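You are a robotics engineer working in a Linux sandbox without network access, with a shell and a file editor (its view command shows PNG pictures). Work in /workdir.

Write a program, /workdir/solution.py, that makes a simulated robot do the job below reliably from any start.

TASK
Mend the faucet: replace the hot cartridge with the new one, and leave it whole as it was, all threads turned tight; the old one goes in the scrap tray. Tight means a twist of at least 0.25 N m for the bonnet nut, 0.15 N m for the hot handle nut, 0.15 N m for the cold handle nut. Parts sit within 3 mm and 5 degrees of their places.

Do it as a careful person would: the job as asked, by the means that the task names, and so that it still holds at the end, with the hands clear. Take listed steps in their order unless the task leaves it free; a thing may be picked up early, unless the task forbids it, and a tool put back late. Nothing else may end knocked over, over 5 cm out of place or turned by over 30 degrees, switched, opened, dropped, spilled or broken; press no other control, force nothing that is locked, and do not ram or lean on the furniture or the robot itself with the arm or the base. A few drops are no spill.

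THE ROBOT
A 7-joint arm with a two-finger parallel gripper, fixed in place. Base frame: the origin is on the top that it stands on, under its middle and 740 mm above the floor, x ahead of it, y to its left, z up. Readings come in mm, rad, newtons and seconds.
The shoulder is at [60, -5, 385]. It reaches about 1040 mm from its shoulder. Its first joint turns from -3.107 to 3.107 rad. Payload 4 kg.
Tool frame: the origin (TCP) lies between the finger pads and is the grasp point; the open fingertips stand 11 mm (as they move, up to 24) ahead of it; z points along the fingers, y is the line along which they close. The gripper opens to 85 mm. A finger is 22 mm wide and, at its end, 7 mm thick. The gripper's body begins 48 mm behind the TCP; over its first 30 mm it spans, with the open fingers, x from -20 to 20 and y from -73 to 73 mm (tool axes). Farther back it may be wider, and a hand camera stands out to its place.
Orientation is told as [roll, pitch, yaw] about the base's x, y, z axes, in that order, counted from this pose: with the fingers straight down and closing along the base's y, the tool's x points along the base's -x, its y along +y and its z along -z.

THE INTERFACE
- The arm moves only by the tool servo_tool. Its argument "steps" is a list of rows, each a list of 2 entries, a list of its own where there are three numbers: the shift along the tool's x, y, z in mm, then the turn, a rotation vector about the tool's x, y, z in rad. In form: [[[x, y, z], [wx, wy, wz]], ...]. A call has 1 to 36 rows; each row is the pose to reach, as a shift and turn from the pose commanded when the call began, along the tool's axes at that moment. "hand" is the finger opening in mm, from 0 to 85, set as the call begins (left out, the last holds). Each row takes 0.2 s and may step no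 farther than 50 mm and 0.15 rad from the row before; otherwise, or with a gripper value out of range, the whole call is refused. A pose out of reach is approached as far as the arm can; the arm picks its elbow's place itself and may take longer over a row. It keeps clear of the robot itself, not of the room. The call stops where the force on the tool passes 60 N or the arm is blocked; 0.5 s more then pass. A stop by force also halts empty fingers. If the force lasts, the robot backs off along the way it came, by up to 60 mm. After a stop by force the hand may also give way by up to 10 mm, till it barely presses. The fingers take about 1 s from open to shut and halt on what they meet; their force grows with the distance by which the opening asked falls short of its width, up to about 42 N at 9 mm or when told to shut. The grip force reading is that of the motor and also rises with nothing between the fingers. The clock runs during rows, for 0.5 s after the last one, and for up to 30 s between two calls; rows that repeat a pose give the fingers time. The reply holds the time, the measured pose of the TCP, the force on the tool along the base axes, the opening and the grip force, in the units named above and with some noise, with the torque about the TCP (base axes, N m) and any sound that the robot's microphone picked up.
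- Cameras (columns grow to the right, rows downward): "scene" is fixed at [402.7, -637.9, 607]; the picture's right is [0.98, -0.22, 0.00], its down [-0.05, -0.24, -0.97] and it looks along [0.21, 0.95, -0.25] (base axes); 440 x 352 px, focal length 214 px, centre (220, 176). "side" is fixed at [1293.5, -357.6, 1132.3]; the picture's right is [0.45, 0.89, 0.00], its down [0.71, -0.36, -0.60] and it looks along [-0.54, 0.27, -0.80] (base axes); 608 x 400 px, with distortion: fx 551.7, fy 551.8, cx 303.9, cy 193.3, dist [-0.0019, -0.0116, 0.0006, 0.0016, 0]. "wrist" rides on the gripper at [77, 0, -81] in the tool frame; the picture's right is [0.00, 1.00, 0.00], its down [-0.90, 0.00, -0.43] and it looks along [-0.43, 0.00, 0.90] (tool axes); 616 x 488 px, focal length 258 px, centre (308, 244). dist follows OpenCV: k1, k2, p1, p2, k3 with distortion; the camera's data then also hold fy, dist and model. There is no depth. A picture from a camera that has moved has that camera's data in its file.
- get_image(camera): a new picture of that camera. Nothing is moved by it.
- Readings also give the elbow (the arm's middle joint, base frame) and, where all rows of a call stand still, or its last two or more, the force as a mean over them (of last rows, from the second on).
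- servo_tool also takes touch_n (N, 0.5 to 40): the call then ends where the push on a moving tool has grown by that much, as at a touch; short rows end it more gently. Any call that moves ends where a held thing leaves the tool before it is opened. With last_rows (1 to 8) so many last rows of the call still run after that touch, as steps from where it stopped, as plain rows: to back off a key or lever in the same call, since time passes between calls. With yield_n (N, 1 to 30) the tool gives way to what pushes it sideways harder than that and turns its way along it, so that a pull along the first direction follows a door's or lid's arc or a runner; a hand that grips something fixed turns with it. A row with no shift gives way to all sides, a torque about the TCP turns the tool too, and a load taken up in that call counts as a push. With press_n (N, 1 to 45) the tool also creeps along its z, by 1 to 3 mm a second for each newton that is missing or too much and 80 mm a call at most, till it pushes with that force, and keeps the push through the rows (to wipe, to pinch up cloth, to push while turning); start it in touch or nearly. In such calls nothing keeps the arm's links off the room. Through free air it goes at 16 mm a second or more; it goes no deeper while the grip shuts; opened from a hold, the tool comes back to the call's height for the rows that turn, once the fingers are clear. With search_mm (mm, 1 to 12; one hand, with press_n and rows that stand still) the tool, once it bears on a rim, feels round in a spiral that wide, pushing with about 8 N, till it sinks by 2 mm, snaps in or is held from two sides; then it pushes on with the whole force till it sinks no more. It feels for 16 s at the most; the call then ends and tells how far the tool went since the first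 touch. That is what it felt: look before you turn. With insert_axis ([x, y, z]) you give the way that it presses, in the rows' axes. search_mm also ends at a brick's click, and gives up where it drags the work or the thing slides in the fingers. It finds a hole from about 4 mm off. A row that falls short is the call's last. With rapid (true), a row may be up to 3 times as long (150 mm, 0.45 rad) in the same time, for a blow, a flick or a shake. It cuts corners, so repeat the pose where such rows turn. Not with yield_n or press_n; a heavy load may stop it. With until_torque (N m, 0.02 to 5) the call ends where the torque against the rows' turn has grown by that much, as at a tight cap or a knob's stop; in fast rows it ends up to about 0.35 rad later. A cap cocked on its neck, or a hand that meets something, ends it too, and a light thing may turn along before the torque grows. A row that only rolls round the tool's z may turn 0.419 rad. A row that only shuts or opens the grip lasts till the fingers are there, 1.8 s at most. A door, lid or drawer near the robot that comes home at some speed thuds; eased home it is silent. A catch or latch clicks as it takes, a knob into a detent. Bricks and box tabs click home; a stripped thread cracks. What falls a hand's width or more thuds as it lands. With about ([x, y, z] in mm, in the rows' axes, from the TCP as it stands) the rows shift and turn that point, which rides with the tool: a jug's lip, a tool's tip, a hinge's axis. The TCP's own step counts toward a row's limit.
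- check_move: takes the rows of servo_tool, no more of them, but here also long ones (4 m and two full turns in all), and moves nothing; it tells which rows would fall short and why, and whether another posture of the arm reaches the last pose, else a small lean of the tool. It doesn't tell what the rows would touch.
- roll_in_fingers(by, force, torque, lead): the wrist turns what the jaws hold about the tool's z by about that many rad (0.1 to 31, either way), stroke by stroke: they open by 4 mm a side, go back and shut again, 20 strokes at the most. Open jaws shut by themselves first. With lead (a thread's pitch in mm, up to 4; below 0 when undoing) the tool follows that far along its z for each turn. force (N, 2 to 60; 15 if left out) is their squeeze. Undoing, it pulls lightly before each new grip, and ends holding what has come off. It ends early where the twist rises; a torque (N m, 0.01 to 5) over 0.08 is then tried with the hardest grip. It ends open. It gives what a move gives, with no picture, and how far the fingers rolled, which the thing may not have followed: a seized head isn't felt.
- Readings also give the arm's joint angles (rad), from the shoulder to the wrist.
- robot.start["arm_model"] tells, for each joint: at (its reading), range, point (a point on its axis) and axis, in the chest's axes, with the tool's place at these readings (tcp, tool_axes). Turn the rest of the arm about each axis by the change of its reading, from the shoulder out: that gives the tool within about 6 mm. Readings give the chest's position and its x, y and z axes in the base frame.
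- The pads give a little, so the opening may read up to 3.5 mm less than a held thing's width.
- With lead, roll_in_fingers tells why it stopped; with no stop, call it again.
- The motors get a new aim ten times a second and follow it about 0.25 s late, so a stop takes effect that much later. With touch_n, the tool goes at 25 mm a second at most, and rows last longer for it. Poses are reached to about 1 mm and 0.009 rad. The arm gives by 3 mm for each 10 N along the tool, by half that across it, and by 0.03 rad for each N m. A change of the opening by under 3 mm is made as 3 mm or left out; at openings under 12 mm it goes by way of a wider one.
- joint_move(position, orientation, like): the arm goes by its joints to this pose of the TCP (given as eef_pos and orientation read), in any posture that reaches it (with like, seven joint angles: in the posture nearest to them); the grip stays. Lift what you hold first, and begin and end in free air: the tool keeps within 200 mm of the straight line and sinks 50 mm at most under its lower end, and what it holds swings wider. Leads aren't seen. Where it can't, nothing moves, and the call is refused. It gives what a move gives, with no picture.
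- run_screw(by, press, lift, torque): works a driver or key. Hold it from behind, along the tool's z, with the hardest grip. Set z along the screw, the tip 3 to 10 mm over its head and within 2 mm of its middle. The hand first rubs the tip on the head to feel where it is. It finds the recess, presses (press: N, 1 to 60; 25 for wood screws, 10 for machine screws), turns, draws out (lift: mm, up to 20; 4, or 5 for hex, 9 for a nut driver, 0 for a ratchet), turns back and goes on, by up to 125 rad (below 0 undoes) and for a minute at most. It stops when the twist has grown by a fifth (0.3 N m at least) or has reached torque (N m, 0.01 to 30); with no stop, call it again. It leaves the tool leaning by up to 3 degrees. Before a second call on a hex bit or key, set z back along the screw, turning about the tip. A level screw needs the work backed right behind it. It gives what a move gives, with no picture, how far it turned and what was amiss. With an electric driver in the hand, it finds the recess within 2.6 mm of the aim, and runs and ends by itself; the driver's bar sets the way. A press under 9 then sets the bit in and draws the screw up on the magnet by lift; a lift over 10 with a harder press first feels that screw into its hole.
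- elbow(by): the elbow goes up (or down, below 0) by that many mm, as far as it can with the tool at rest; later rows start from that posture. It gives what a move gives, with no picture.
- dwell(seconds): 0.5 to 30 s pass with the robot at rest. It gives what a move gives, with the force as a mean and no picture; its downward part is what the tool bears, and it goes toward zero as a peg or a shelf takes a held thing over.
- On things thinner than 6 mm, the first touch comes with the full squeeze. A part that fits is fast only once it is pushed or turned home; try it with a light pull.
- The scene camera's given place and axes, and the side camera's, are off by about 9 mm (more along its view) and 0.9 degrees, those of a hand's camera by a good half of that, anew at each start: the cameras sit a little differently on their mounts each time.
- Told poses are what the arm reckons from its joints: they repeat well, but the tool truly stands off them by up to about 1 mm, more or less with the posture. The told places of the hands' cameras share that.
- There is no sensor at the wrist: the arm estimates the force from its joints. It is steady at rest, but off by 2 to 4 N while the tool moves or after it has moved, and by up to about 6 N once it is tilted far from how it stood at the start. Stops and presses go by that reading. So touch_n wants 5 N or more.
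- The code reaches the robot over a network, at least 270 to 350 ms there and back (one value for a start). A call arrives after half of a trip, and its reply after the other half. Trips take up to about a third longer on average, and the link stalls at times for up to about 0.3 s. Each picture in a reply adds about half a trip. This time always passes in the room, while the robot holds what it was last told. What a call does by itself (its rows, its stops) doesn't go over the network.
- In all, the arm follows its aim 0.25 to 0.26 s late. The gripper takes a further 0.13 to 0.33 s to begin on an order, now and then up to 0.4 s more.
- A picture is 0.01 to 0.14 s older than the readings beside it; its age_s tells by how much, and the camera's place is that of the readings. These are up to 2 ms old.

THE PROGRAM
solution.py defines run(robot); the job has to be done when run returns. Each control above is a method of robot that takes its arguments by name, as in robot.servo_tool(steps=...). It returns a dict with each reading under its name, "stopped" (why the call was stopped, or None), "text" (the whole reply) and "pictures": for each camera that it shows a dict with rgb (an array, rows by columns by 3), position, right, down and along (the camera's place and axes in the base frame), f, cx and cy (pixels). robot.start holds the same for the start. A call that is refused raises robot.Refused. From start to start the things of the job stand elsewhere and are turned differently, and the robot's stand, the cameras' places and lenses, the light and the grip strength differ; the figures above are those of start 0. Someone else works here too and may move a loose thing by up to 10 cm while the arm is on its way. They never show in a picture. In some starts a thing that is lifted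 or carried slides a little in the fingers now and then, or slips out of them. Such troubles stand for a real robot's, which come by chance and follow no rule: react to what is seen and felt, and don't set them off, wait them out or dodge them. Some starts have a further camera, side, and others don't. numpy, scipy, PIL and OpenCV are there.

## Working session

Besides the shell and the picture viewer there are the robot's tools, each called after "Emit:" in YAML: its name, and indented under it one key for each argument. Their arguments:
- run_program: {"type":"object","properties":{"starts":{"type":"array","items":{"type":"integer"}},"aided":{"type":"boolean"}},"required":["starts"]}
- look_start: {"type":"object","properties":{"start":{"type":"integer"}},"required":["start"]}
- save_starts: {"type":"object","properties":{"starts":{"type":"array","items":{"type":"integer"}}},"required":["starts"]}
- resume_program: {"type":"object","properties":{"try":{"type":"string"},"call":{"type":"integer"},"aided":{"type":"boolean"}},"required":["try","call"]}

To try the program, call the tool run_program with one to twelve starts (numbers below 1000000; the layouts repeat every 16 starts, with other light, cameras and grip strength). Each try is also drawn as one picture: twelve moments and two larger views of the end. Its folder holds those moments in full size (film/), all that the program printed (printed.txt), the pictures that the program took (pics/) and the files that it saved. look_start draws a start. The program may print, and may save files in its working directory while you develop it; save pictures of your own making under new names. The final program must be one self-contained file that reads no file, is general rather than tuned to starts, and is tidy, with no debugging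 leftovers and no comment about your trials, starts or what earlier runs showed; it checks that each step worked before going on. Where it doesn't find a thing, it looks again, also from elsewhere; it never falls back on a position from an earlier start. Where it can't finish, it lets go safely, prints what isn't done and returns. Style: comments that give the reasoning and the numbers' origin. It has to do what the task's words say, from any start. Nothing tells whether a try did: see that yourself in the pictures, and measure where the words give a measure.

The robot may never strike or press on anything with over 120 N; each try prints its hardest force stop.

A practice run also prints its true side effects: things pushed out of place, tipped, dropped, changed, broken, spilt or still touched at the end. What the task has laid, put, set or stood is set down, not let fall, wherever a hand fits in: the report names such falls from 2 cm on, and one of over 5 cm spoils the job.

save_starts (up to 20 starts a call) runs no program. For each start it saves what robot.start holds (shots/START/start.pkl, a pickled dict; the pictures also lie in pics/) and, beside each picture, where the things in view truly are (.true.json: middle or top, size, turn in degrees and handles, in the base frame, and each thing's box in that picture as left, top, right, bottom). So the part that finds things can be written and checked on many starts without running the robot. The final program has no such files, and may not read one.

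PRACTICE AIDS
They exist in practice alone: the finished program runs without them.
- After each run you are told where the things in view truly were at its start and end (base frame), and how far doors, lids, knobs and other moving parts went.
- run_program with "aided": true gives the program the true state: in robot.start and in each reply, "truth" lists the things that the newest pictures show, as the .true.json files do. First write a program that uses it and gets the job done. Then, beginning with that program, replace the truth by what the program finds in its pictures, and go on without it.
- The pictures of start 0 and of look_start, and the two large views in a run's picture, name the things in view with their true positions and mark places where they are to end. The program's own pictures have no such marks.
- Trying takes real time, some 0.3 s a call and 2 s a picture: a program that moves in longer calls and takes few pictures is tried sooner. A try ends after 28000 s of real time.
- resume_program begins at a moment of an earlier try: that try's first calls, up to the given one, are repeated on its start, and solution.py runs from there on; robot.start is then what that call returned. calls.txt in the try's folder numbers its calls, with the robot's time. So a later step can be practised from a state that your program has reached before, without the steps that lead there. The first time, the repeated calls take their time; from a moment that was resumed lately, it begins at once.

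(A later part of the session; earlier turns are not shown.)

View /tmp/a.png

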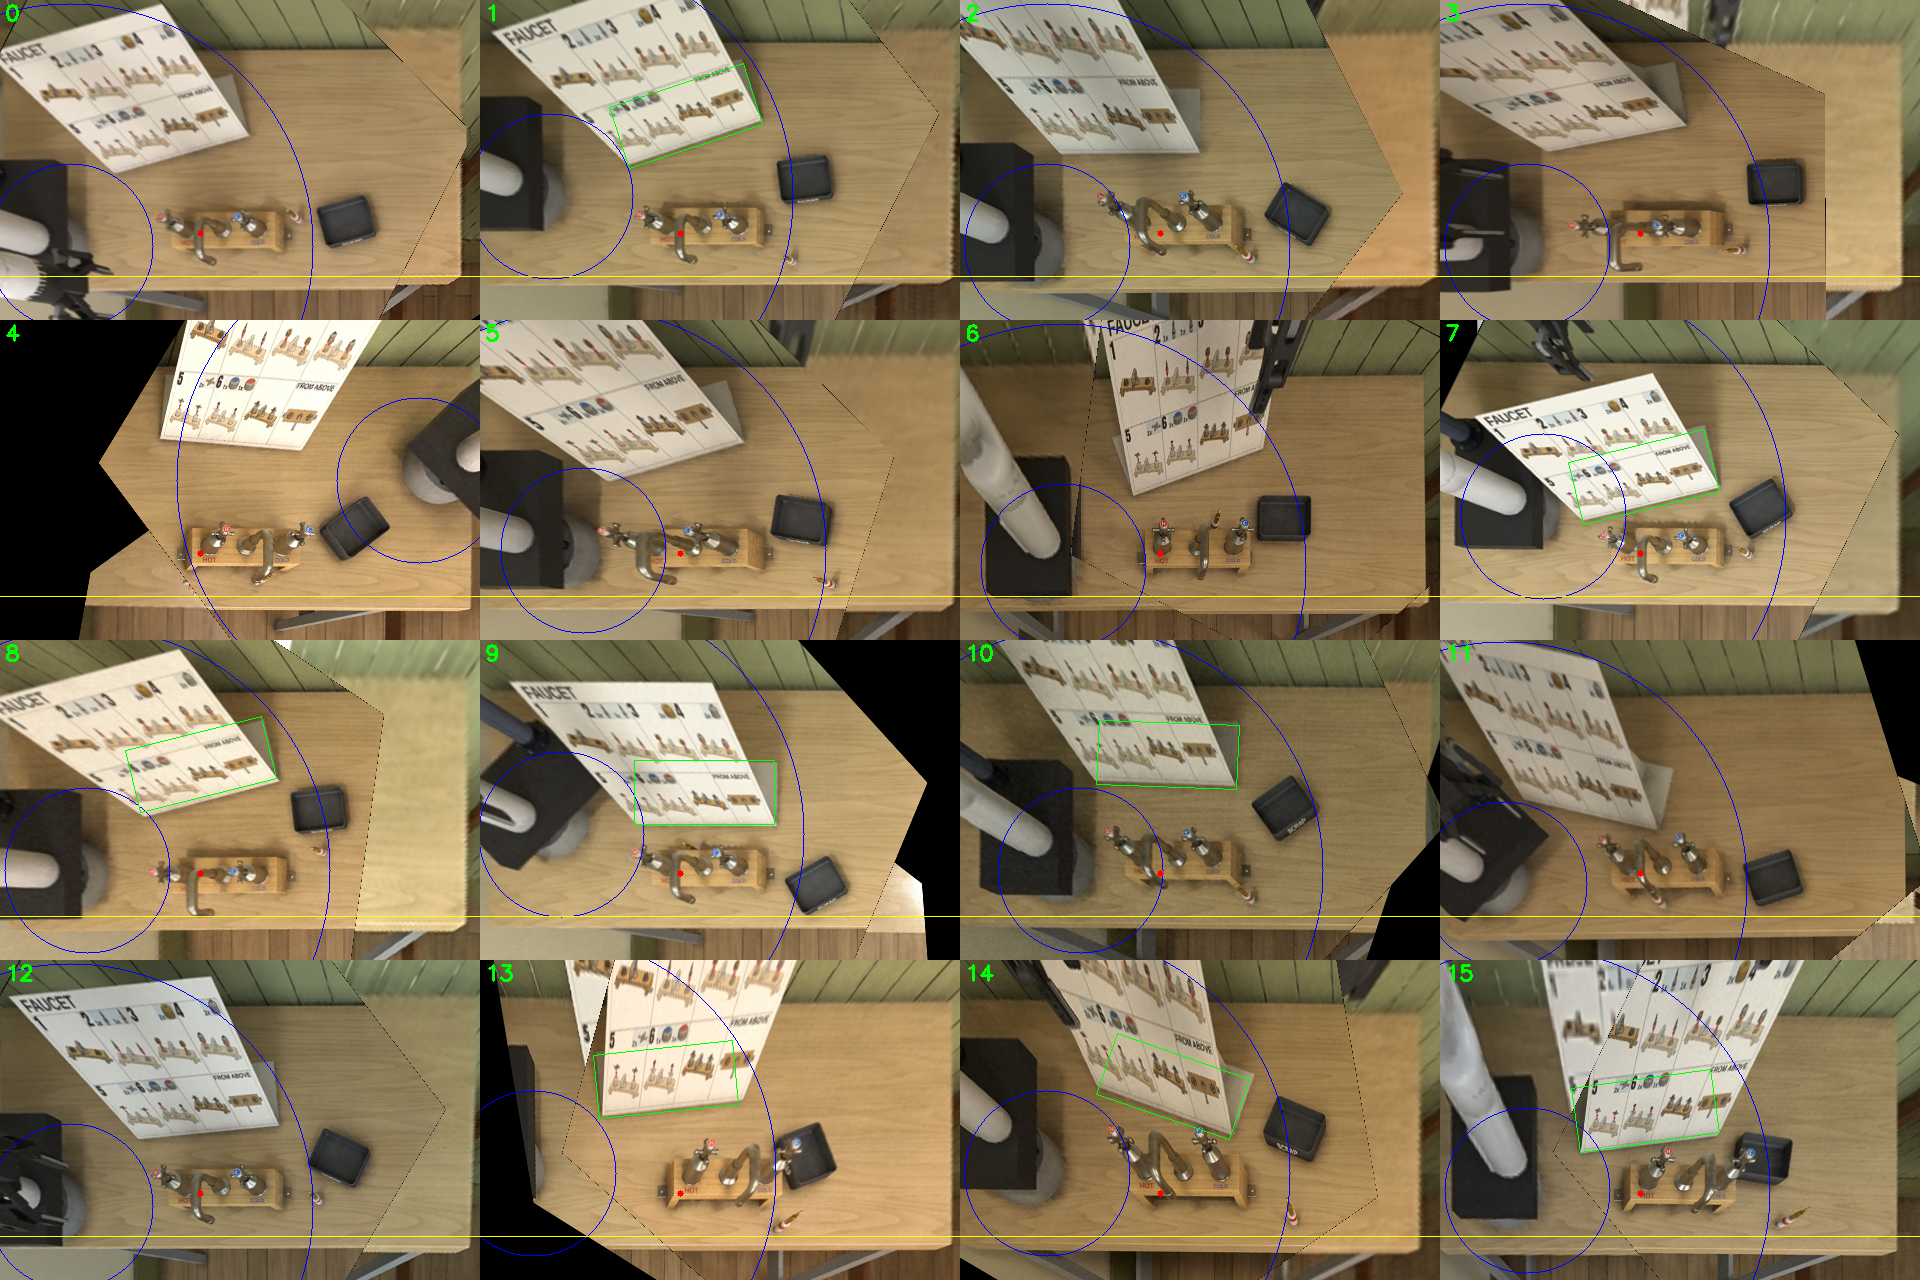

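```bash
cd /workdir
mkdir -p src && cat > src/a_geometry.py <<'EOF'
"""Replaces the hot cartridge of a two-handle faucet.

The hot side comes apart from the top (handle nut, cross handle, trim bell, bonnet nut), the parts wait
on the table, the old cartridge goes into the scrap tray, and the stack is rebuilt round the new one.
Everything is found with the wrist camera, whose mount is calibrated on the faucet itself.
Lengths are in mm, angles in rad, forces in N, all in the base frame unless a name says otherwise.
"""
from collections import namedtuple

import cv2
import numpy as np
from scipy import ndimage, optimize
from scipy.spatial.transform import Rotation

UP = np.array([0.0, 0.0, 1.0])
TURN = 2 * np.pi


class Failure(Exception):
    """A step that could not be completed."""


# ---------------------------------------------------------------------------------------- geometry

def vec(*values):
    return np.array(values, float)


def unit(v):
    return v / np.linalg.norm(v, axis=-1, keepdims=True)


def wrap(angle):
    return (angle + np.pi) % TURN - np.pi


def rot(rotvec):
    return Rotation.from_rotvec(rotvec).as_matrix()


def rotvec(R):
    return Rotation.from_matrix(R).as_rotvec()


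def swing(a, b):
    """Rotation vector of the shortest turn from direction a to direction b."""
    axis = np.cross(a, b)
    sine = np.linalg.norm(axis)
    if sine < 1e-9:
        return np.zeros(3) if a @ b > 0 else np.pi * unit(np.cross(a, [0.6, 0.8, 0.1]))
    return axis / sine * np.arctan2(sine, a @ b)


class Pose(namedtuple("Pose", "p R")):
    """A frame: its origin p, and its axes as the columns of R."""

    def __matmul__(self, other):
        return Pose(self.p + self.R @ other.p, self.R @ other.R)

    def inverse(self):
        return Pose(-self.R.T @ self.p, self.R.T)

    def out(self, points):
        """Points given in this frame, told in its parent frame."""
        return np.asarray(points, float) @ self.R.T + self.p

    def into(self, points):
        return (np.asarray(points, float) - self.p) @ self.R

    def raised(self, height):
        return Pose(self.p + height * UP, self.R)

    def spun(self, angle, about):
        """This frame, turned about the upright line through a point."""
        R = rot(angle * UP)
        return Pose(about + R @ (self.p - about), R @ self.R)

    @property
    def axis(self):
        return self.R[:, 2]

    @property
    def yaw(self):
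        return np.arctan2(self.R[1, 0], self.R[0, 0])


def upright(p, yaw=0.0):
    return Pose(np.array(p, float), rot(yaw * UP))


EOF
cat > src/b_arm.py <<'EOF'
# --------------------------------------------------------------------------------------------- arm

FINGERS_DOWN = np.diag([-1.0, 1.0, -1.0])
# From arm_model: the shoulder, the wrist centre's distance behind the TCP, and how near and far the
# elbow's range lets that centre be (243 and 735), less a margin.
SHOULDER = vec(60, 0, 385)
WRIST_BACK = 309.5
REACH = (247.0, 718.0)
# The last joint ends at 3.05; well before that the arm helps it by swinging its elbow far out.
ROLL_LIMIT = 2.5


def tool_axes(yaw, pitch=0.0):
    """Fingers down, then leaned about their closing line: a positive pitch raises the camera."""
    return rot(yaw * UP) @ FINGERS_DOWN @ rot([0, pitch, 0])


def wrist_of(pose):
    return pose.p - WRIST_BACK * pose.axis


def bearing(point):
    return np.arctan2(point[1] - SHOULDER[1], point[0] - SHOULDER[0])


def lean_and_roll(pose):
    """The tool's lean from straight down, and the last joint's angle with the elbow straight up."""
    lean = swing(-UP, pose.axis)
    level = rot(-lean) @ pose.R @ FINGERS_DOWN
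    return lean, wrap(np.arctan2(level[1, 0], level[0, 0]) - bearing(wrist_of(pose)) + np.pi)


def in_reach(pose):
    near = REACH[0] <= np.linalg.norm(wrist_of(pose) - SHOULDER) <= REACH[1]
    return near and abs(lean_and_roll(pose)[1]) <= ROLL_LIMIT


def pulled_into_reach(pose):
    offset = wrist_of(pose) - SHOULDER
    distance = np.linalg.norm(offset)
    return Pose(pose.p + offset * (np.clip(distance, REACH[0] + 0.1, REACH[1] - 0.1) / distance - 1), pose.R)


def tip_lead(opening):
    """How far the fingertips stand ahead of the TCP: 11 when open, 24 when shut, on links 57 long."""
    return 24.0 - 54.0 * (1 - np.sqrt(1 - (opening / 114.3 - 0.094) ** 2))


def straight(a, b, step):
    """Rows on the straight way from a to b."""
    turn = rotvec(a.R.T @ b.R)
    count = int(max(np.linalg.norm(b.p - a.p) / step, np.linalg.norm(turn) / 0.12)) + 1
    return [Pose(a.p + (b.p - a.p) * s, a.R @ rot(turn * s)) for s in np.arange(1, count + 1) / count]


def sweep(a, b, step, roll_a=None):
    """Rows from a to b that swing the wrist round the shoulder and keep the last joint in its range."""
    def coordinates(pose):
        lean, roll = lean_and_roll(pose)
        wrist = wrist_of(pose)
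        return np.r_[np.hypot(*(wrist - SHOULDER)[:2]), bearing(wrist), pose.p[2], roll, lean]

    def pose_at(c):
        R = rot(c[4:]) @ tool_axes(c[3] + c[1] - np.pi)
        p = SHOULDER + c[0] * vec(np.cos(c[1]), np.sin(c[1]), 0) + WRIST_BACK * R[:, 2]
        return pulled_into_reach(Pose(vec(p[0], p[1], c[2]), R))

    start, end = coordinates(a), coordinates(b)
    if roll_a is not None:
        start[3] = roll_a
    change = end - start
    angle = abs(change[3] + change[1]) + np.linalg.norm(change[4:])
    count = int(max(1.2 * np.linalg.norm(b.p - a.p) / step, angle / 0.12)) + 1
    return [pose_at(start + change * k / count) for k in range(1, count)] + [b]


class Arm:
    """Absolute moves on top of servo_tool, whose rows count from the pose last commanded."""

    def __init__(self, robot):
        self.robot = robot
        self.reply = robot.start
        self.aim = self.pose
        self.asked = 85.0

    @property
    def pose(self):
        R = Rotation.from_euler("xyz", self.reply["orientation"]).as_matrix() @ FINGERS_DOWN
        return Pose(np.array(self.reply["eef_pos"], float), R)

    @property
    def roll(self):
        joint = self.reply["joint angles"][6]
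        return joint + wrap(lean_and_roll(self.aim)[1] - joint)

    @property
    def opening(self):
        return self.reply["opening"]

    @property
    def force(self):
        return np.array(self.reply.get("mean force", self.reply["contact_force"]), float)

    @property
    def twist(self):
        """Torque on the tool about the vertical; positive against a clockwise turn seen from above."""
        return self.reply["wrist_torque"][2]

    def servo(self, rows, end, **options):
        """One call that ends on the pose end; True if it got there."""
        self.reply = self.robot.servo_tool(steps=[[list(map(float, v)) for v in row] for row in rows], **options)
        done = not self.reply["stopped"] and "out of reach" not in self.reply["text"]
        self.aim = end if done else self.pose
        return done

    def follow(self, poses, **options):
        """Runs the poses as rows and comes to rest on the last; False if it was stopped on the way."""
        poses = list(poses)
        while poses:
            # 22 rows of 0.12 rad keep each row's rotation vector under half a turn.
            batch, poses = poses[:22], poses[22:]
            steps = [self.aim.inverse() @ pose for pose in batch]
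            rows = [(step.p, rotvec(step.R)) for step in steps]
            if not self.servo(rows + rows[-1:] * (not poses), batch[-1], **options):
                return False
        return True

    def trust_reading(self, share):
        """In free air a miss is partly joint friction, partly a wrong idea of the commanded pose."""
        miss = self.aim.inverse() @ self.pose
        turn = rotvec(miss.R)
        if np.linalg.norm(miss.p) > 2.5 or np.linalg.norm(turn) > 0.025:
            share = 1.0
        self.aim = self.aim @ Pose(miss.p * share, rot(turn * share))

    def glide(self, poses, **options):
        """A move through free air."""
        if not self.follow(poses, **options):
            raise Failure("the arm was stopped in free air: " + (self.reply["stopped"] or "out of reach"))
        self.trust_reading(0.3)

    def line(self, goal, step=30.0, **options):
        self.glide(straight(self.aim, goal, step), **options)

    def settle(self, goal, within=0.5):
        """Nudges the tool until it reads within so many mm of the goal; 0.01 rad counts as a mm."""
        for _ in range(5):
            miss = goal.inverse() @ self.pose
            if max(np.linalg.norm(miss.p), 100 * np.linalg.norm(rotvec(miss.R))) <= within:
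                break
            self.trust_reading(0.3)
            self.line(goal)

    def feel(self, goal, force=6.0, step=2.0):
        """Goes slowly toward the goal; True if a touch ended the move."""
        return not self.follow(straight(self.aim, goal, step), touch_n=force)

    def grip(self, opening):
        self.asked = float(np.clip(opening, 0, 85))
        self.servo([(np.zeros(3), np.zeros(3))], self.aim, hand=self.asked)

    def picture(self):
        return self.robot.get_image(camera="wrist")["pictures"]["wrist"]


EOF
cat > dev/t1.py <<'EOF'
import pickle
def run(robot):
    arm=Arm(robot); data=[]
    T={t['name']:t for t in robot.start['truth']}
    hot=T['hot handle nut']; F=upright([hot['centre'][0],hot['centre'][1],0],np.radians(hot['yaw']))
    def snap(tag):
        l=robot.get_image(camera='wrist'); data.append(dict(tag=tag,pic=l['pictures']['wrist'],pose=tuple(arm.pose),truth=l['truth'],opening=arm.opening,joints=arm.reply['joint angles']))
        print(tag,'elbow',arm.reply['elbow'],'j',arm.reply['joint angles'],'roll',round(arm.roll,2))
    def at(p,roll,pitch=0): 
        p=np.array(p,float); return pulled_into_reach(Pose(p,tool_axes(bearing(p)+roll-np.pi,pitch)))
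    def go(g): arm.glide(sweep(arm.aim,g,40,arm.roll))
    for k,x in enumerate((-60,130,320)):
        go(at(F.out([x,0,340]),0,0.3)); snap(f'map{k}')
    go(at(F.out([0,0,340]),0))
    for k,(roll,z) in enumerate(((0,250),(-2.1,180),(-0.7,175),(0.7,175),(2.1,180),(1.0,230))):
        g=at(F.out([0,0,z]),roll); go(g); snap(f'cal{k}')
    for k in range(8):
        g=at(F.out([0,0,180+20*(k%2)]),0.3*k-1); go(g)
        out=[]
        for i in range(5):
            m=g.inverse()@arm.pose; out.append('%.1f/%.0f'%(np.linalg.norm(m.p),1000*np.linalg.norm(rotvec(m.R))))
            if k%2: arm.trust_reading(0.3)
            arm.line(g)
        print(k%2,out)
    pickle.dump(data,open('data.pkl','wb'))
EOF
cat src/a_geometry.py src/b_arm.py dev/t1.py > solution.py
```

```text
(no output)
```

Emit:
run_program:
  starts: [0,4,7,10]
  aided: true

```text
start 0: the program ran to its end; ended at 106 s after 68 calls; force stops 0; side effects: none; picture: runs/015_start0/film.png
truly, at the start (base frame, mm): new cartridge middle [747.0, 84.0, 40.0], turned 94.0 degrees; trim bell middle [449.0, 40.0, 83.0], turned 0.0 degrees; cross handle middle [449.0, 40.0, 121.0], turned 0.0 degrees; trim bell middle [651.0, 40.0, 83.0], turned 0.0 degrees; cross handle middle [651.0, 40.0, 121.0], turned 0.0 degrees; hot handle nut middle [449.0, 40.0, 135.0], turned 0.0 degrees; cold handle nut middle [651.0, 40.0, 135.0], turned 0.0 degrees; scrap tray inside top [894.0, 72.0, 4.0], turned 15.0 degrees
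truly, at the end (base frame, mm): new cartridge middle [747.0, 84.0, 40.0], turned 94.0 degrees; trim bell middle [449.0, 40.0, 83.0], turned 0.0 degrees; cross handle middle [449.0, 40.0, 121.0], turned 0.0 degrees; trim bell middle [651.0, 40.0, 83.0], turned 0.0 degrees; cross handle middle [651.0, 40.0, 121.0], turned 0.0 degrees; hot handle nut middle [449.0, 40.0, 135.0], turned 0.0 degrees; cold handle nut middle [651.0, 40.0, 135.0], turned 0.0 degrees; scrap tray inside top [894.0, 72.0, 4.0], turned 15.0 degrees; leaflet middle [370.0, 375.0, 133.0], turned 15.0 degrees
map0 elbow [35.2, -8.8, 804.9] j [0.127, -0.061, 0.009, 2.199, 0.0, 0.705, 0.007] roll 0.0
map1 elbow [208.9, 10.2, 778.1] j [0.103, 0.361, 0.04, 1.681, -0.023, 0.801, 0.019] roll -0.0
map2 elbow [365.0, 18.0, 674.0] j [0.077, 0.813, 0.056, 0.88, -0.045, 1.147, 0.024] roll -0.0
cal0 elbow [220.9, 11.8, 774.2] j [0.108, 0.393, 0.016, 1.929, -0.012, 0.822, 0.016] roll 0.0
cal1 elbow [266.1, 98.9, 738.0] j [0.476, 0.565, 0.529, 2.026, -0.459, 0.661, -1.646] roll -2.1
cal2 elbow [274.1, 38.1, 745.0] j [0.202, 0.539, 0.14, 2.011, -0.122, 0.602, -0.581] roll -0.7
cal3 elbow [281.1, -23.1, 742.0] j [-0.08, 0.559, -0.251, 2.005, 0.239, 0.604, 0.468] roll 0.7
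cal4 elbow [288.0, -91.9, 726.1] j [-0.354, 0.634, -0.648, 1.99, 0.581, 0.707, 1.548] roll 2.1
cal5 elbow [243.2, -44.0, 761.0] j [-0.208, 0.469, -0.415, 1.944, 0.258, 0.78, 0.749] roll 1.0
0 ['0.1/5', '0.3/7', '0.2/4', '0.2/4', '0.2/4']
1 ['0.7/5', '0.5/4', '0.9/5', '0.8/5', '0.7/5']
0 ['0.5/4', '0.5/4', '0.5/4', '0.5/4', '0.5/4']
1 ['0.3/5', '0.2/5', '0.2/4', '0.2/4', '1.2/4']
0 ['0.7/4', '0.7/4', '0.7/4', '0.6/8', '0.6/8']
1 ['0.7/7', '0.9/4', '0.5/6', '0.4/3', '0.3/3']
0 ['0.4/6', '0.4/6', '0.4/6', '0.4/6', '0.4/7']
1 ['0.5/2', '0.6/4', '0.9/2', '0.5/5', '0.5/5']

start 4: the program ran to its end; ended at 110 s after 68 calls; force stops 0; side effects: none; picture: runs/015_start4/film.png
truly, at the start (base frame, mm): new cartridge middle [624.0, -139.0, 40.0], turned 163.0 degrees; trim bell middle [679.0, -312.0, 83.0], turned 135.0 degrees; cross handle middle [679.0, -312.0, 121.0], turned 135.0 degrees; trim bell middle [537.0, -169.0, 83.0], turned 135.0 degrees; cross handle middle [537.0, -169.0, 121.0], turned 135.0 degrees; hot handle nut middle [679.0, -312.0, 135.0], turned 135.0 degrees; cold handle nut middle [537.0, -169.0, 135.0], turned 135.0 degrees; scrap tray inside top [324.0, -51.0, 4.0], turned 173.0 degrees; scrap tray middle [324.0, -51.0, 14.0], turned 173.0 degrees
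truly, at the end (base frame, mm): new cartridge middle [624.0, -139.0, 40.0], turned 163.0 degrees; trim bell middle [679.0, -312.0, 83.0], turned 135.0 degrees; cross handle middle [679.0, -312.0, 121.0], turned 135.0 degrees; cold cartridge middle [537.0, -169.0, 96.0], turned 135.0 degrees; trim bell middle [537.0, -169.0, 83.0], turned 135.0 degrees; cross handle middle [537.0, -169.0, 121.0], turned 135.0 degrees; hot handle nut middle [679.0, -312.0, 135.0], turned 135.0 degrees; cold handle nut middle [537.0, -169.0, 135.0], turned 135.0 degrees; scrap tray inside top [324.0, -51.0, 4.0], turned 173.0 degrees; leaflet middle [321.0, -545.0, 133.0], turned 130.0 degrees
map0 elbow [372.1, -150.0, 625.0] j [-0.433, 0.962, 0.23, 0.581, -0.208, 1.312, 0.073] roll 0.0
map1 elbow [244.8, -53.0, 758.8] j [-0.25, 0.473, 0.232, 1.511, -0.159, 0.873, 0.131] roll 0.0
map2 elbow [103.9, -8.0, 803.1] j [-0.058, 0.101, 0.175, 2.033, -0.031, 0.705, 0.035] roll -0.0
cal0 elbow [404.0, -158.9, 567.8] j [-0.419, 1.117, 0.237, 0.489, -0.213, 1.546, 0.061] roll -0.0
cal1 elbow [426.0, -134.1, 544.1] j [-0.335, 1.176, 0.511, 0.628, -0.475, 1.408, -1.934] roll -2.1
cal2 elbow [418.0, -150.1, 548.1] j [-0.382, 1.169, 0.326, 0.627, -0.302, 1.377, -0.593] roll -0.7
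cal3 elbow [405.8, -171.9, 550.8] j [-0.445, 1.162, 0.093, 0.621, -0.087, 1.361, 0.733] roll 0.7
cal4 elbow [395.0, -192.1, 551.9] j [-0.506, 1.164, -0.14, 0.618, 0.131, 1.365, 2.054] roll 2.1
cal5 elbow [397.0, -174.0, 567.1] j [-0.463, 1.122, 0.024, 0.538, -0.019, 1.482, 1.011] roll 1.0
0 ['0.8/2', '0.7/2', '0.7/3', '0.5/3', '0.5/3']
1 ['0.5/3', '0.9/5', '0.8/5', '0.9/4', '0.5/5']
0 ['0.6/1', '0.5/2', '0.5/2', '0.8/2', '0.6/2']
1 ['0.3/3', '0.3/5', '0.2/5', '0.2/5', '0.3/8']
0 ['0.5/3', '0.4/3', '0.4/3', '0.9/3', '0.9/3']
1 ['0.2/5', '1.0/2', '0.6/0', '0.5/2', '0.9/2']
0 ['0.6/2', '0.5/2', '0.5/2', '0.5/2', '1.0/2']
1 ['0.7/5', '0.7/5', '0.7/4', '0.7/4', '0.9/8']

start 7: the program ran to its end; ended at 108 s after 68 calls; force stops 0; side effects: none; picture: runs/015_start7/film.png
truly, at the start (base frame, mm): new cartridge middle [675.0, -123.0, 40.0], turned -88.0 degrees; trim bell middle [349.0, -110.0, 83.0], turned 0.0 degrees; cross handle middle [349.0, -110.0, 121.0], turned 0.0 degrees; trim bell middle [551.0, -110.0, 83.0], turned 0.0 degrees; cross handle middle [551.0, -110.0, 121.0], turned 0.0 degrees; hot handle nut middle [349.0, -110.0, 135.0], turned 0.0 degrees; cold handle nut middle [551.0, -110.0, 135.0], turned 0.0 degrees; scrap tray inside top [716.0, 9.0, 4.0], turned 31.0 degrees; leaflet middle [360.0, 119.0, 133.0], turned 14.0 degrees
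truly, at the end (base frame, mm): new cartridge middle [675.0, -123.0, 40.0], turned -88.0 degrees; trim bell middle [349.0, -110.0, 83.0], turned 0.0 degrees; cross handle middle [349.0, -110.0, 121.0], turned 0.0 degrees; trim bell middle [551.0, -110.0, 83.0], turned 0.0 degrees; cross handle middle [551.0, -110.0, 121.0], turned 0.0 degrees; hot handle nut middle [349.0, -110.0, 135.0], turned 0.0 degrees; cold handle nut middle [551.0, -110.0, 135.0], turned 0.0 degrees; scrap tray inside top [716.0, 9.0, 4.0], turned 31.0 degrees; leaflet middle [360.0, 119.0, 133.0], turned 14.0 degrees; scrap tray middle [716.0, 9.0, 14.0], turned 31.0 degrees
map0 elbow [-44.9, 40.0, 790.0] j [-0.412, -0.271, 0.033, 2.356, 0.012, 0.754, -0.012] roll 0.0
map1 elbow [129.0, -25.9, 799.0] j [-0.286, 0.176, -0.037, 1.939, 0.017, 0.73, -0.017] roll -0.0
map2 elbow [283.9, -51.0, 736.9] j [-0.202, 0.578, -0.038, 1.321, 0.03, 0.941, -0.024] roll -0.0
cal0 elbow [151.0, -39.0, 794.0] j [-0.353, 0.237, 0.019, 2.173, -0.007, 0.731, 0.016] roll 0.0
cal1 elbow [238.9, -7.8, 766.1] j [-0.012, 0.433, 0.464, 2.279, -0.398, 0.504, -1.672] roll -2.1
cal2 elbow [222.9, -59.1, 767.9] j [-0.316, 0.424, 0.07, 2.269, -0.068, 0.45, -0.621] roll -0.7
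cal3 elbow [203.9, -112.1, 764.0] j [-0.628, 0.454, -0.339, 2.262, 0.332, 0.468, 0.36] roll 0.7
cal4 elbow [182.1, -173.0, 748.0] j [-0.922, 0.538, -0.738, 2.246, 0.665, 0.588, 1.417] roll 2.1
cal5 elbow [148.0, -105.0, 783.0] j [-0.826, 0.34, -0.571, 2.19, 0.293, 0.681, 0.684] roll 1.0
0 ['0.8/4', '0.7/4', '0.4/4', '0.4/4', '0.2/5']
1 ['1.3/4', '0.8/4', '0.7/2', '0.8/6', '0.8/6']
0 ['0.7/5', '0.6/6', '0.6/6', '0.6/5', '0.6/5']
1 ['0.9/3', '1.1/3', '0.4/4', '0.5/4', '0.5/4']
0 ['0.5/4', '0.4/3', '0.4/3', '0.4/3', '0.4/3']
1 ['0.6/5', '0.9/5', '0.5/5', '0.4/4', '0.3/4']
0 ['0.3/9', '0.5/4', '0.4/4', '0.4/4', '1.0/4']
1 ['0.6/5', '0.5/3', '0.5/3', '0.7/5', '0.3/5']

start 10: the program ran to its end; ended at 107 s after 68 calls; force stops 0; side effects: none; picture: runs/015_start10/film.png
truly, at the start (base frame, mm): new cartridge middle [583.0, -102.0, 40.0], turned -109.0 degrees; trim bell middle [299.0, -10.0, 83.0], turned 0.0 degrees; cross handle middle [299.0, -10.0, 121.0], turned 0.0 degrees; trim bell middle [501.0, -10.0, 83.0], turned 0.0 degrees; cross handle middle [501.0, -10.0, 121.0], turned 0.0 degrees; hot handle nut middle [299.0, -10.0, 135.0], turned 0.0 degrees; cold handle nut middle [501.0, -10.0, 135.0], turned 0.0 degrees; scrap tray inside top [684.0, 165.0, 4.0], turned 36.0 degrees; leaflet middle [323.0, 346.0, 133.0], turned -2.0 degrees; scrap tray middle [684.0, 165.0, 14.0], turned 36.0 degrees
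truly, at the end (base frame, mm): new cartridge middle [583.0, -102.0, 40.0], turned -109.0 degrees; trim bell middle [299.0, -10.0, 83.0], turned 0.0 degrees; cross handle middle [299.0, -10.0, 121.0], turned 0.0 degrees; trim bell middle [501.0, -10.0, 83.0], turned 0.0 degrees; cross handle middle [501.0, -10.0, 121.0], turned 0.0 degrees; hot handle nut middle [299.0, -10.0, 135.0], turned 0.0 degrees; cold handle nut middle [501.0, -10.0, 135.0], turned 0.0 degrees; scrap tray inside top [684.0, 165.0, 4.0], turned 36.0 degrees; leaflet middle [323.0, 346.0, 133.0], turned -2.0 degrees
map0 elbow [-133.0, 80.1, 750.0] j [-0.419, -0.518, -0.15, 2.456, -0.176, 0.909, 0.305] roll -0.0
map1 elbow [74.0, -10.1, 805.0] j [-0.284, 0.042, -0.262, 2.103, 0.017, 0.698, -0.012] roll 0.0
map2 elbow [242.0, -36.2, 761.8] j [-0.164, 0.461, -0.218, 1.539, 0.14, 0.859, -0.11] roll -0.0
cal0 elbow [101.1, -16.0, 803.0] j [-0.251, 0.106, -0.22, 2.356, 0.037, 0.681, -0.038] roll -0.0
cal1 elbow [192.0, 8.0, 784.1] j [0.101, 0.316, 0.187, 2.478, -0.166, 0.36, -1.908] roll -2.1
cal2 elbow [197.8, -35.0, 781.0] j [-0.211, 0.349, -0.209, 2.471, 0.225, 0.339, -0.941] roll -0.7
cal3 elbow [199.1, -87.9, 772.0] j [-0.522, 0.41, -0.611, 2.463, 0.627, 0.408, 0.026] roll 0.7
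cal4 elbow [199.9, -163.0, 746.8] j [-0.819, 0.548, -1.033, 2.452, 0.929, 0.59, 1.077] roll 2.1
cal5 elbow [126.9, -94.0, 789.1] j [-0.881, 0.29, -0.995, 2.375, 0.415, 0.648, 0.52] roll 1.0
0 ['0.1/6', '0.1/7', '0.2/5', '0.2/3', '0.2/3']
1 ['0.4/6', '0.4/7', '0.4/3', '0.7/3', '0.7/3']
0 ['0.6/6', '0.7/6', '0.7/6', '0.4/3', '0.4/3']
1 ['0.3/2', '0.5/3', '0.5/3', '0.5/3', '1.1/7']
0 ['0.4/2', '0.3/4', '0.3/3', '0.3/3', '0.3/4']
1 ['0.3/6', '0.2/5', '0.2/5', '0.2/9', '0.2/6']
0 ['0.5/6', '0.6/3', '0.6/3', '0.6/3', '0.6/3']
1 ['0.9/5', '0.4/5', '0.4/5', '0.4/5', '0.3/5']
```

```bash
cd /workdir && ls -la . src dev runs && cat src/a_geometry.py
```

```text
.:
total 48
drwxr-xr-x  8 agent agent  4096 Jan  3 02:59 .
drwxr-xr-x 22 root  root   4096 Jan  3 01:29 ..
drwxr-xr-x  2 agent agent  4096 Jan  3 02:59 dev
drwxr-xr-x  2 agent agent  4096 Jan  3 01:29 pics
drwxr-xr-x 19 agent agent  4096 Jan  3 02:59 runs
drwxr-xr-x 18 agent agent  4096 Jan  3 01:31 shots
-rw-r--r--  1 agent agent 10358 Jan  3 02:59 solution.py
drwxr-xr-x  2 agent agent  4096 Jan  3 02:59 src
drwxr-xr-x  3 agent agent  4096 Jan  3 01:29 start0

dev:
total 28
drwxr-xr-x 2 agent agent 4096 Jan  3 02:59 .
drwxr-xr-x 8 agent agent 4096 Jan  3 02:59 ..
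-rw-r--r-- 1 agent agent 3163 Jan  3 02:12 base.py
-rw-r--r-- 1 agent agent  465 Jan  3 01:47 geo.py
-rw-r--r-- 1 agent agent  755 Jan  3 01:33 mont.py
-rw-r--r-- 1 agent agent 1354 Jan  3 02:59 t1.py
-rw-r--r-- 1 agent agent  305 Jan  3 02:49 truth.py

runs:
total 76
drwxr-xr-x 19 agent agent 4096 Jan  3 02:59 .
drwxr-xr-x  8 agent agent 4096 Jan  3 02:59 ..
drwxr-xr-x  4 agent agent 4096 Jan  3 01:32 002_start1
drwxr-xr-x  4 agent agent 4096 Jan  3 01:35 003_start0
drwxr-xr-x  4 agent agent 4096 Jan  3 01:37 004_start0
drwxr-xr-x  4 agent agent 4096 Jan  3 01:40 005_start0
drwxr-xr-x  4 agent agent 4096 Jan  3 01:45 006_start0
drwxr-xr-x  4 agent agent 4096 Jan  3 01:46 007_start0
drwxr-xr-x  4 agent agent 4096 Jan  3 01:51 008_start0
drwxr-xr-x  4 agent agent 4096 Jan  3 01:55 009_start0
drwxr-xr-x  4 agent agent 4096 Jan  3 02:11 010_start0
drwxr-xr-x  4 agent agent 4096 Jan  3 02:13 011_start0
drwxr-xr-x  4 agent agent 4096 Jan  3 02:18 012_start0
drwxr-xr-x  4 agent agent 4096 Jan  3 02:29 013_start0
drwxr-xr-x  4 agent agent 4096 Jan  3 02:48 014_start0
drwxr-xr-x  4 agent agent 4096 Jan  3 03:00 015_start0
drwxr-xr-x  4 agent agent 4096 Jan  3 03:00 015_start10
drwxr-xr-x  4 agent agent 4096 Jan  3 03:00 015_start4
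drwxr-xr-x  4 agent agent 4096 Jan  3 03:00 015_start7

src:
total 20
drwxr-xr-x 2 agent agent 4096 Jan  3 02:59 .
drwxr-xr-x 8 agent agent 4096 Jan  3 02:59 ..
-rw-r--r-- 1 agent agent 2501 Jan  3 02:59 a_geometry.py
-rw-r--r-- 1 agent agent 6503 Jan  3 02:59 b_arm.py
"""Replaces the hot cartridge of a two-handle faucet.

The hot side comes apart from the top (handle nut, cross handle, trim bell, bonnet nut), the parts wait
on the table, the old cartridge goes into the scrap tray, and the stack is rebuilt round the new one.
Everything is found with the wrist camera, whose mount is calibrated on the faucet itself.
Lengths are in mm, angles in rad, forces in N, all in the base frame unless a name says otherwise.
"""
from collections import namedtuple

import cv2
import numpy as np
from scipy import ndimage, optimize
from scipy.spatial.transform import Rotation

UP = np.array([0.0, 0.0, 1.0])
TURN = 2 * np.pi


class Failure(Exception):
    """A step that could not be completed."""


# ---------------------------------------------------------------------------------------- geometry

def vec(*values):
    return np.array(values, float)


def unit(v):
    return v / np.linalg.norm(v, axis=-1, keepdims=True)


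def wrap(angle):
    return (angle + np.pi) % TURN - np.pi


def rot(rotvec):
    return Rotation.from_rotvec(rotvec).as_matrix()


def rotvec(R):
    return Rotation.from_matrix(R).as_rotvec()


def swing(a, b):
    """Rotation vector of the shortest turn from direction a to direction b."""
    axis = np.cross(a, b)
    sine = np.linalg.norm(axis)
    if sine < 1e-9:
        return np.zeros(3) if a @ b > 0 else np.pi * unit(np.cross(a, [0.6, 0.8, 0.1]))
    return axis / sine * np.arctan2(sine, a @ b)


class Pose(namedtuple("Pose", "p R")):
    """A frame: its origin p, and its axes as the columns of R."""

    def __matmul__(self, other):
        return Pose(self.p + self.R @ other.p, self.R @ other.R)

    def inverse(self):
        return Pose(-self.R.T @ self.p, self.R.T)

    def out(self, points):
        """Points given in this frame, told in its parent frame."""
        return np.asarray(points, float) @ self.R.T + self.p

    def into(self, points):
        return (np.asarray(points, float) - self.p) @ self.R

    def raised(self, height):
        return Pose(self.p + height * UP, self.R)

    def spun(self, angle, about):
        """This frame, turned about the upright line through a point."""
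        R = rot(angle * UP)
        return Pose(about + R @ (self.p - about), R @ self.R)

    @property
    def axis(self):
        return self.R[:, 2]

    @property
    def yaw(self):
        return np.arctan2(self.R[1, 0], self.R[0, 0])


def upright(p, yaw=0.0):
    return Pose(np.array(p, float), rot(yaw * UP))
```

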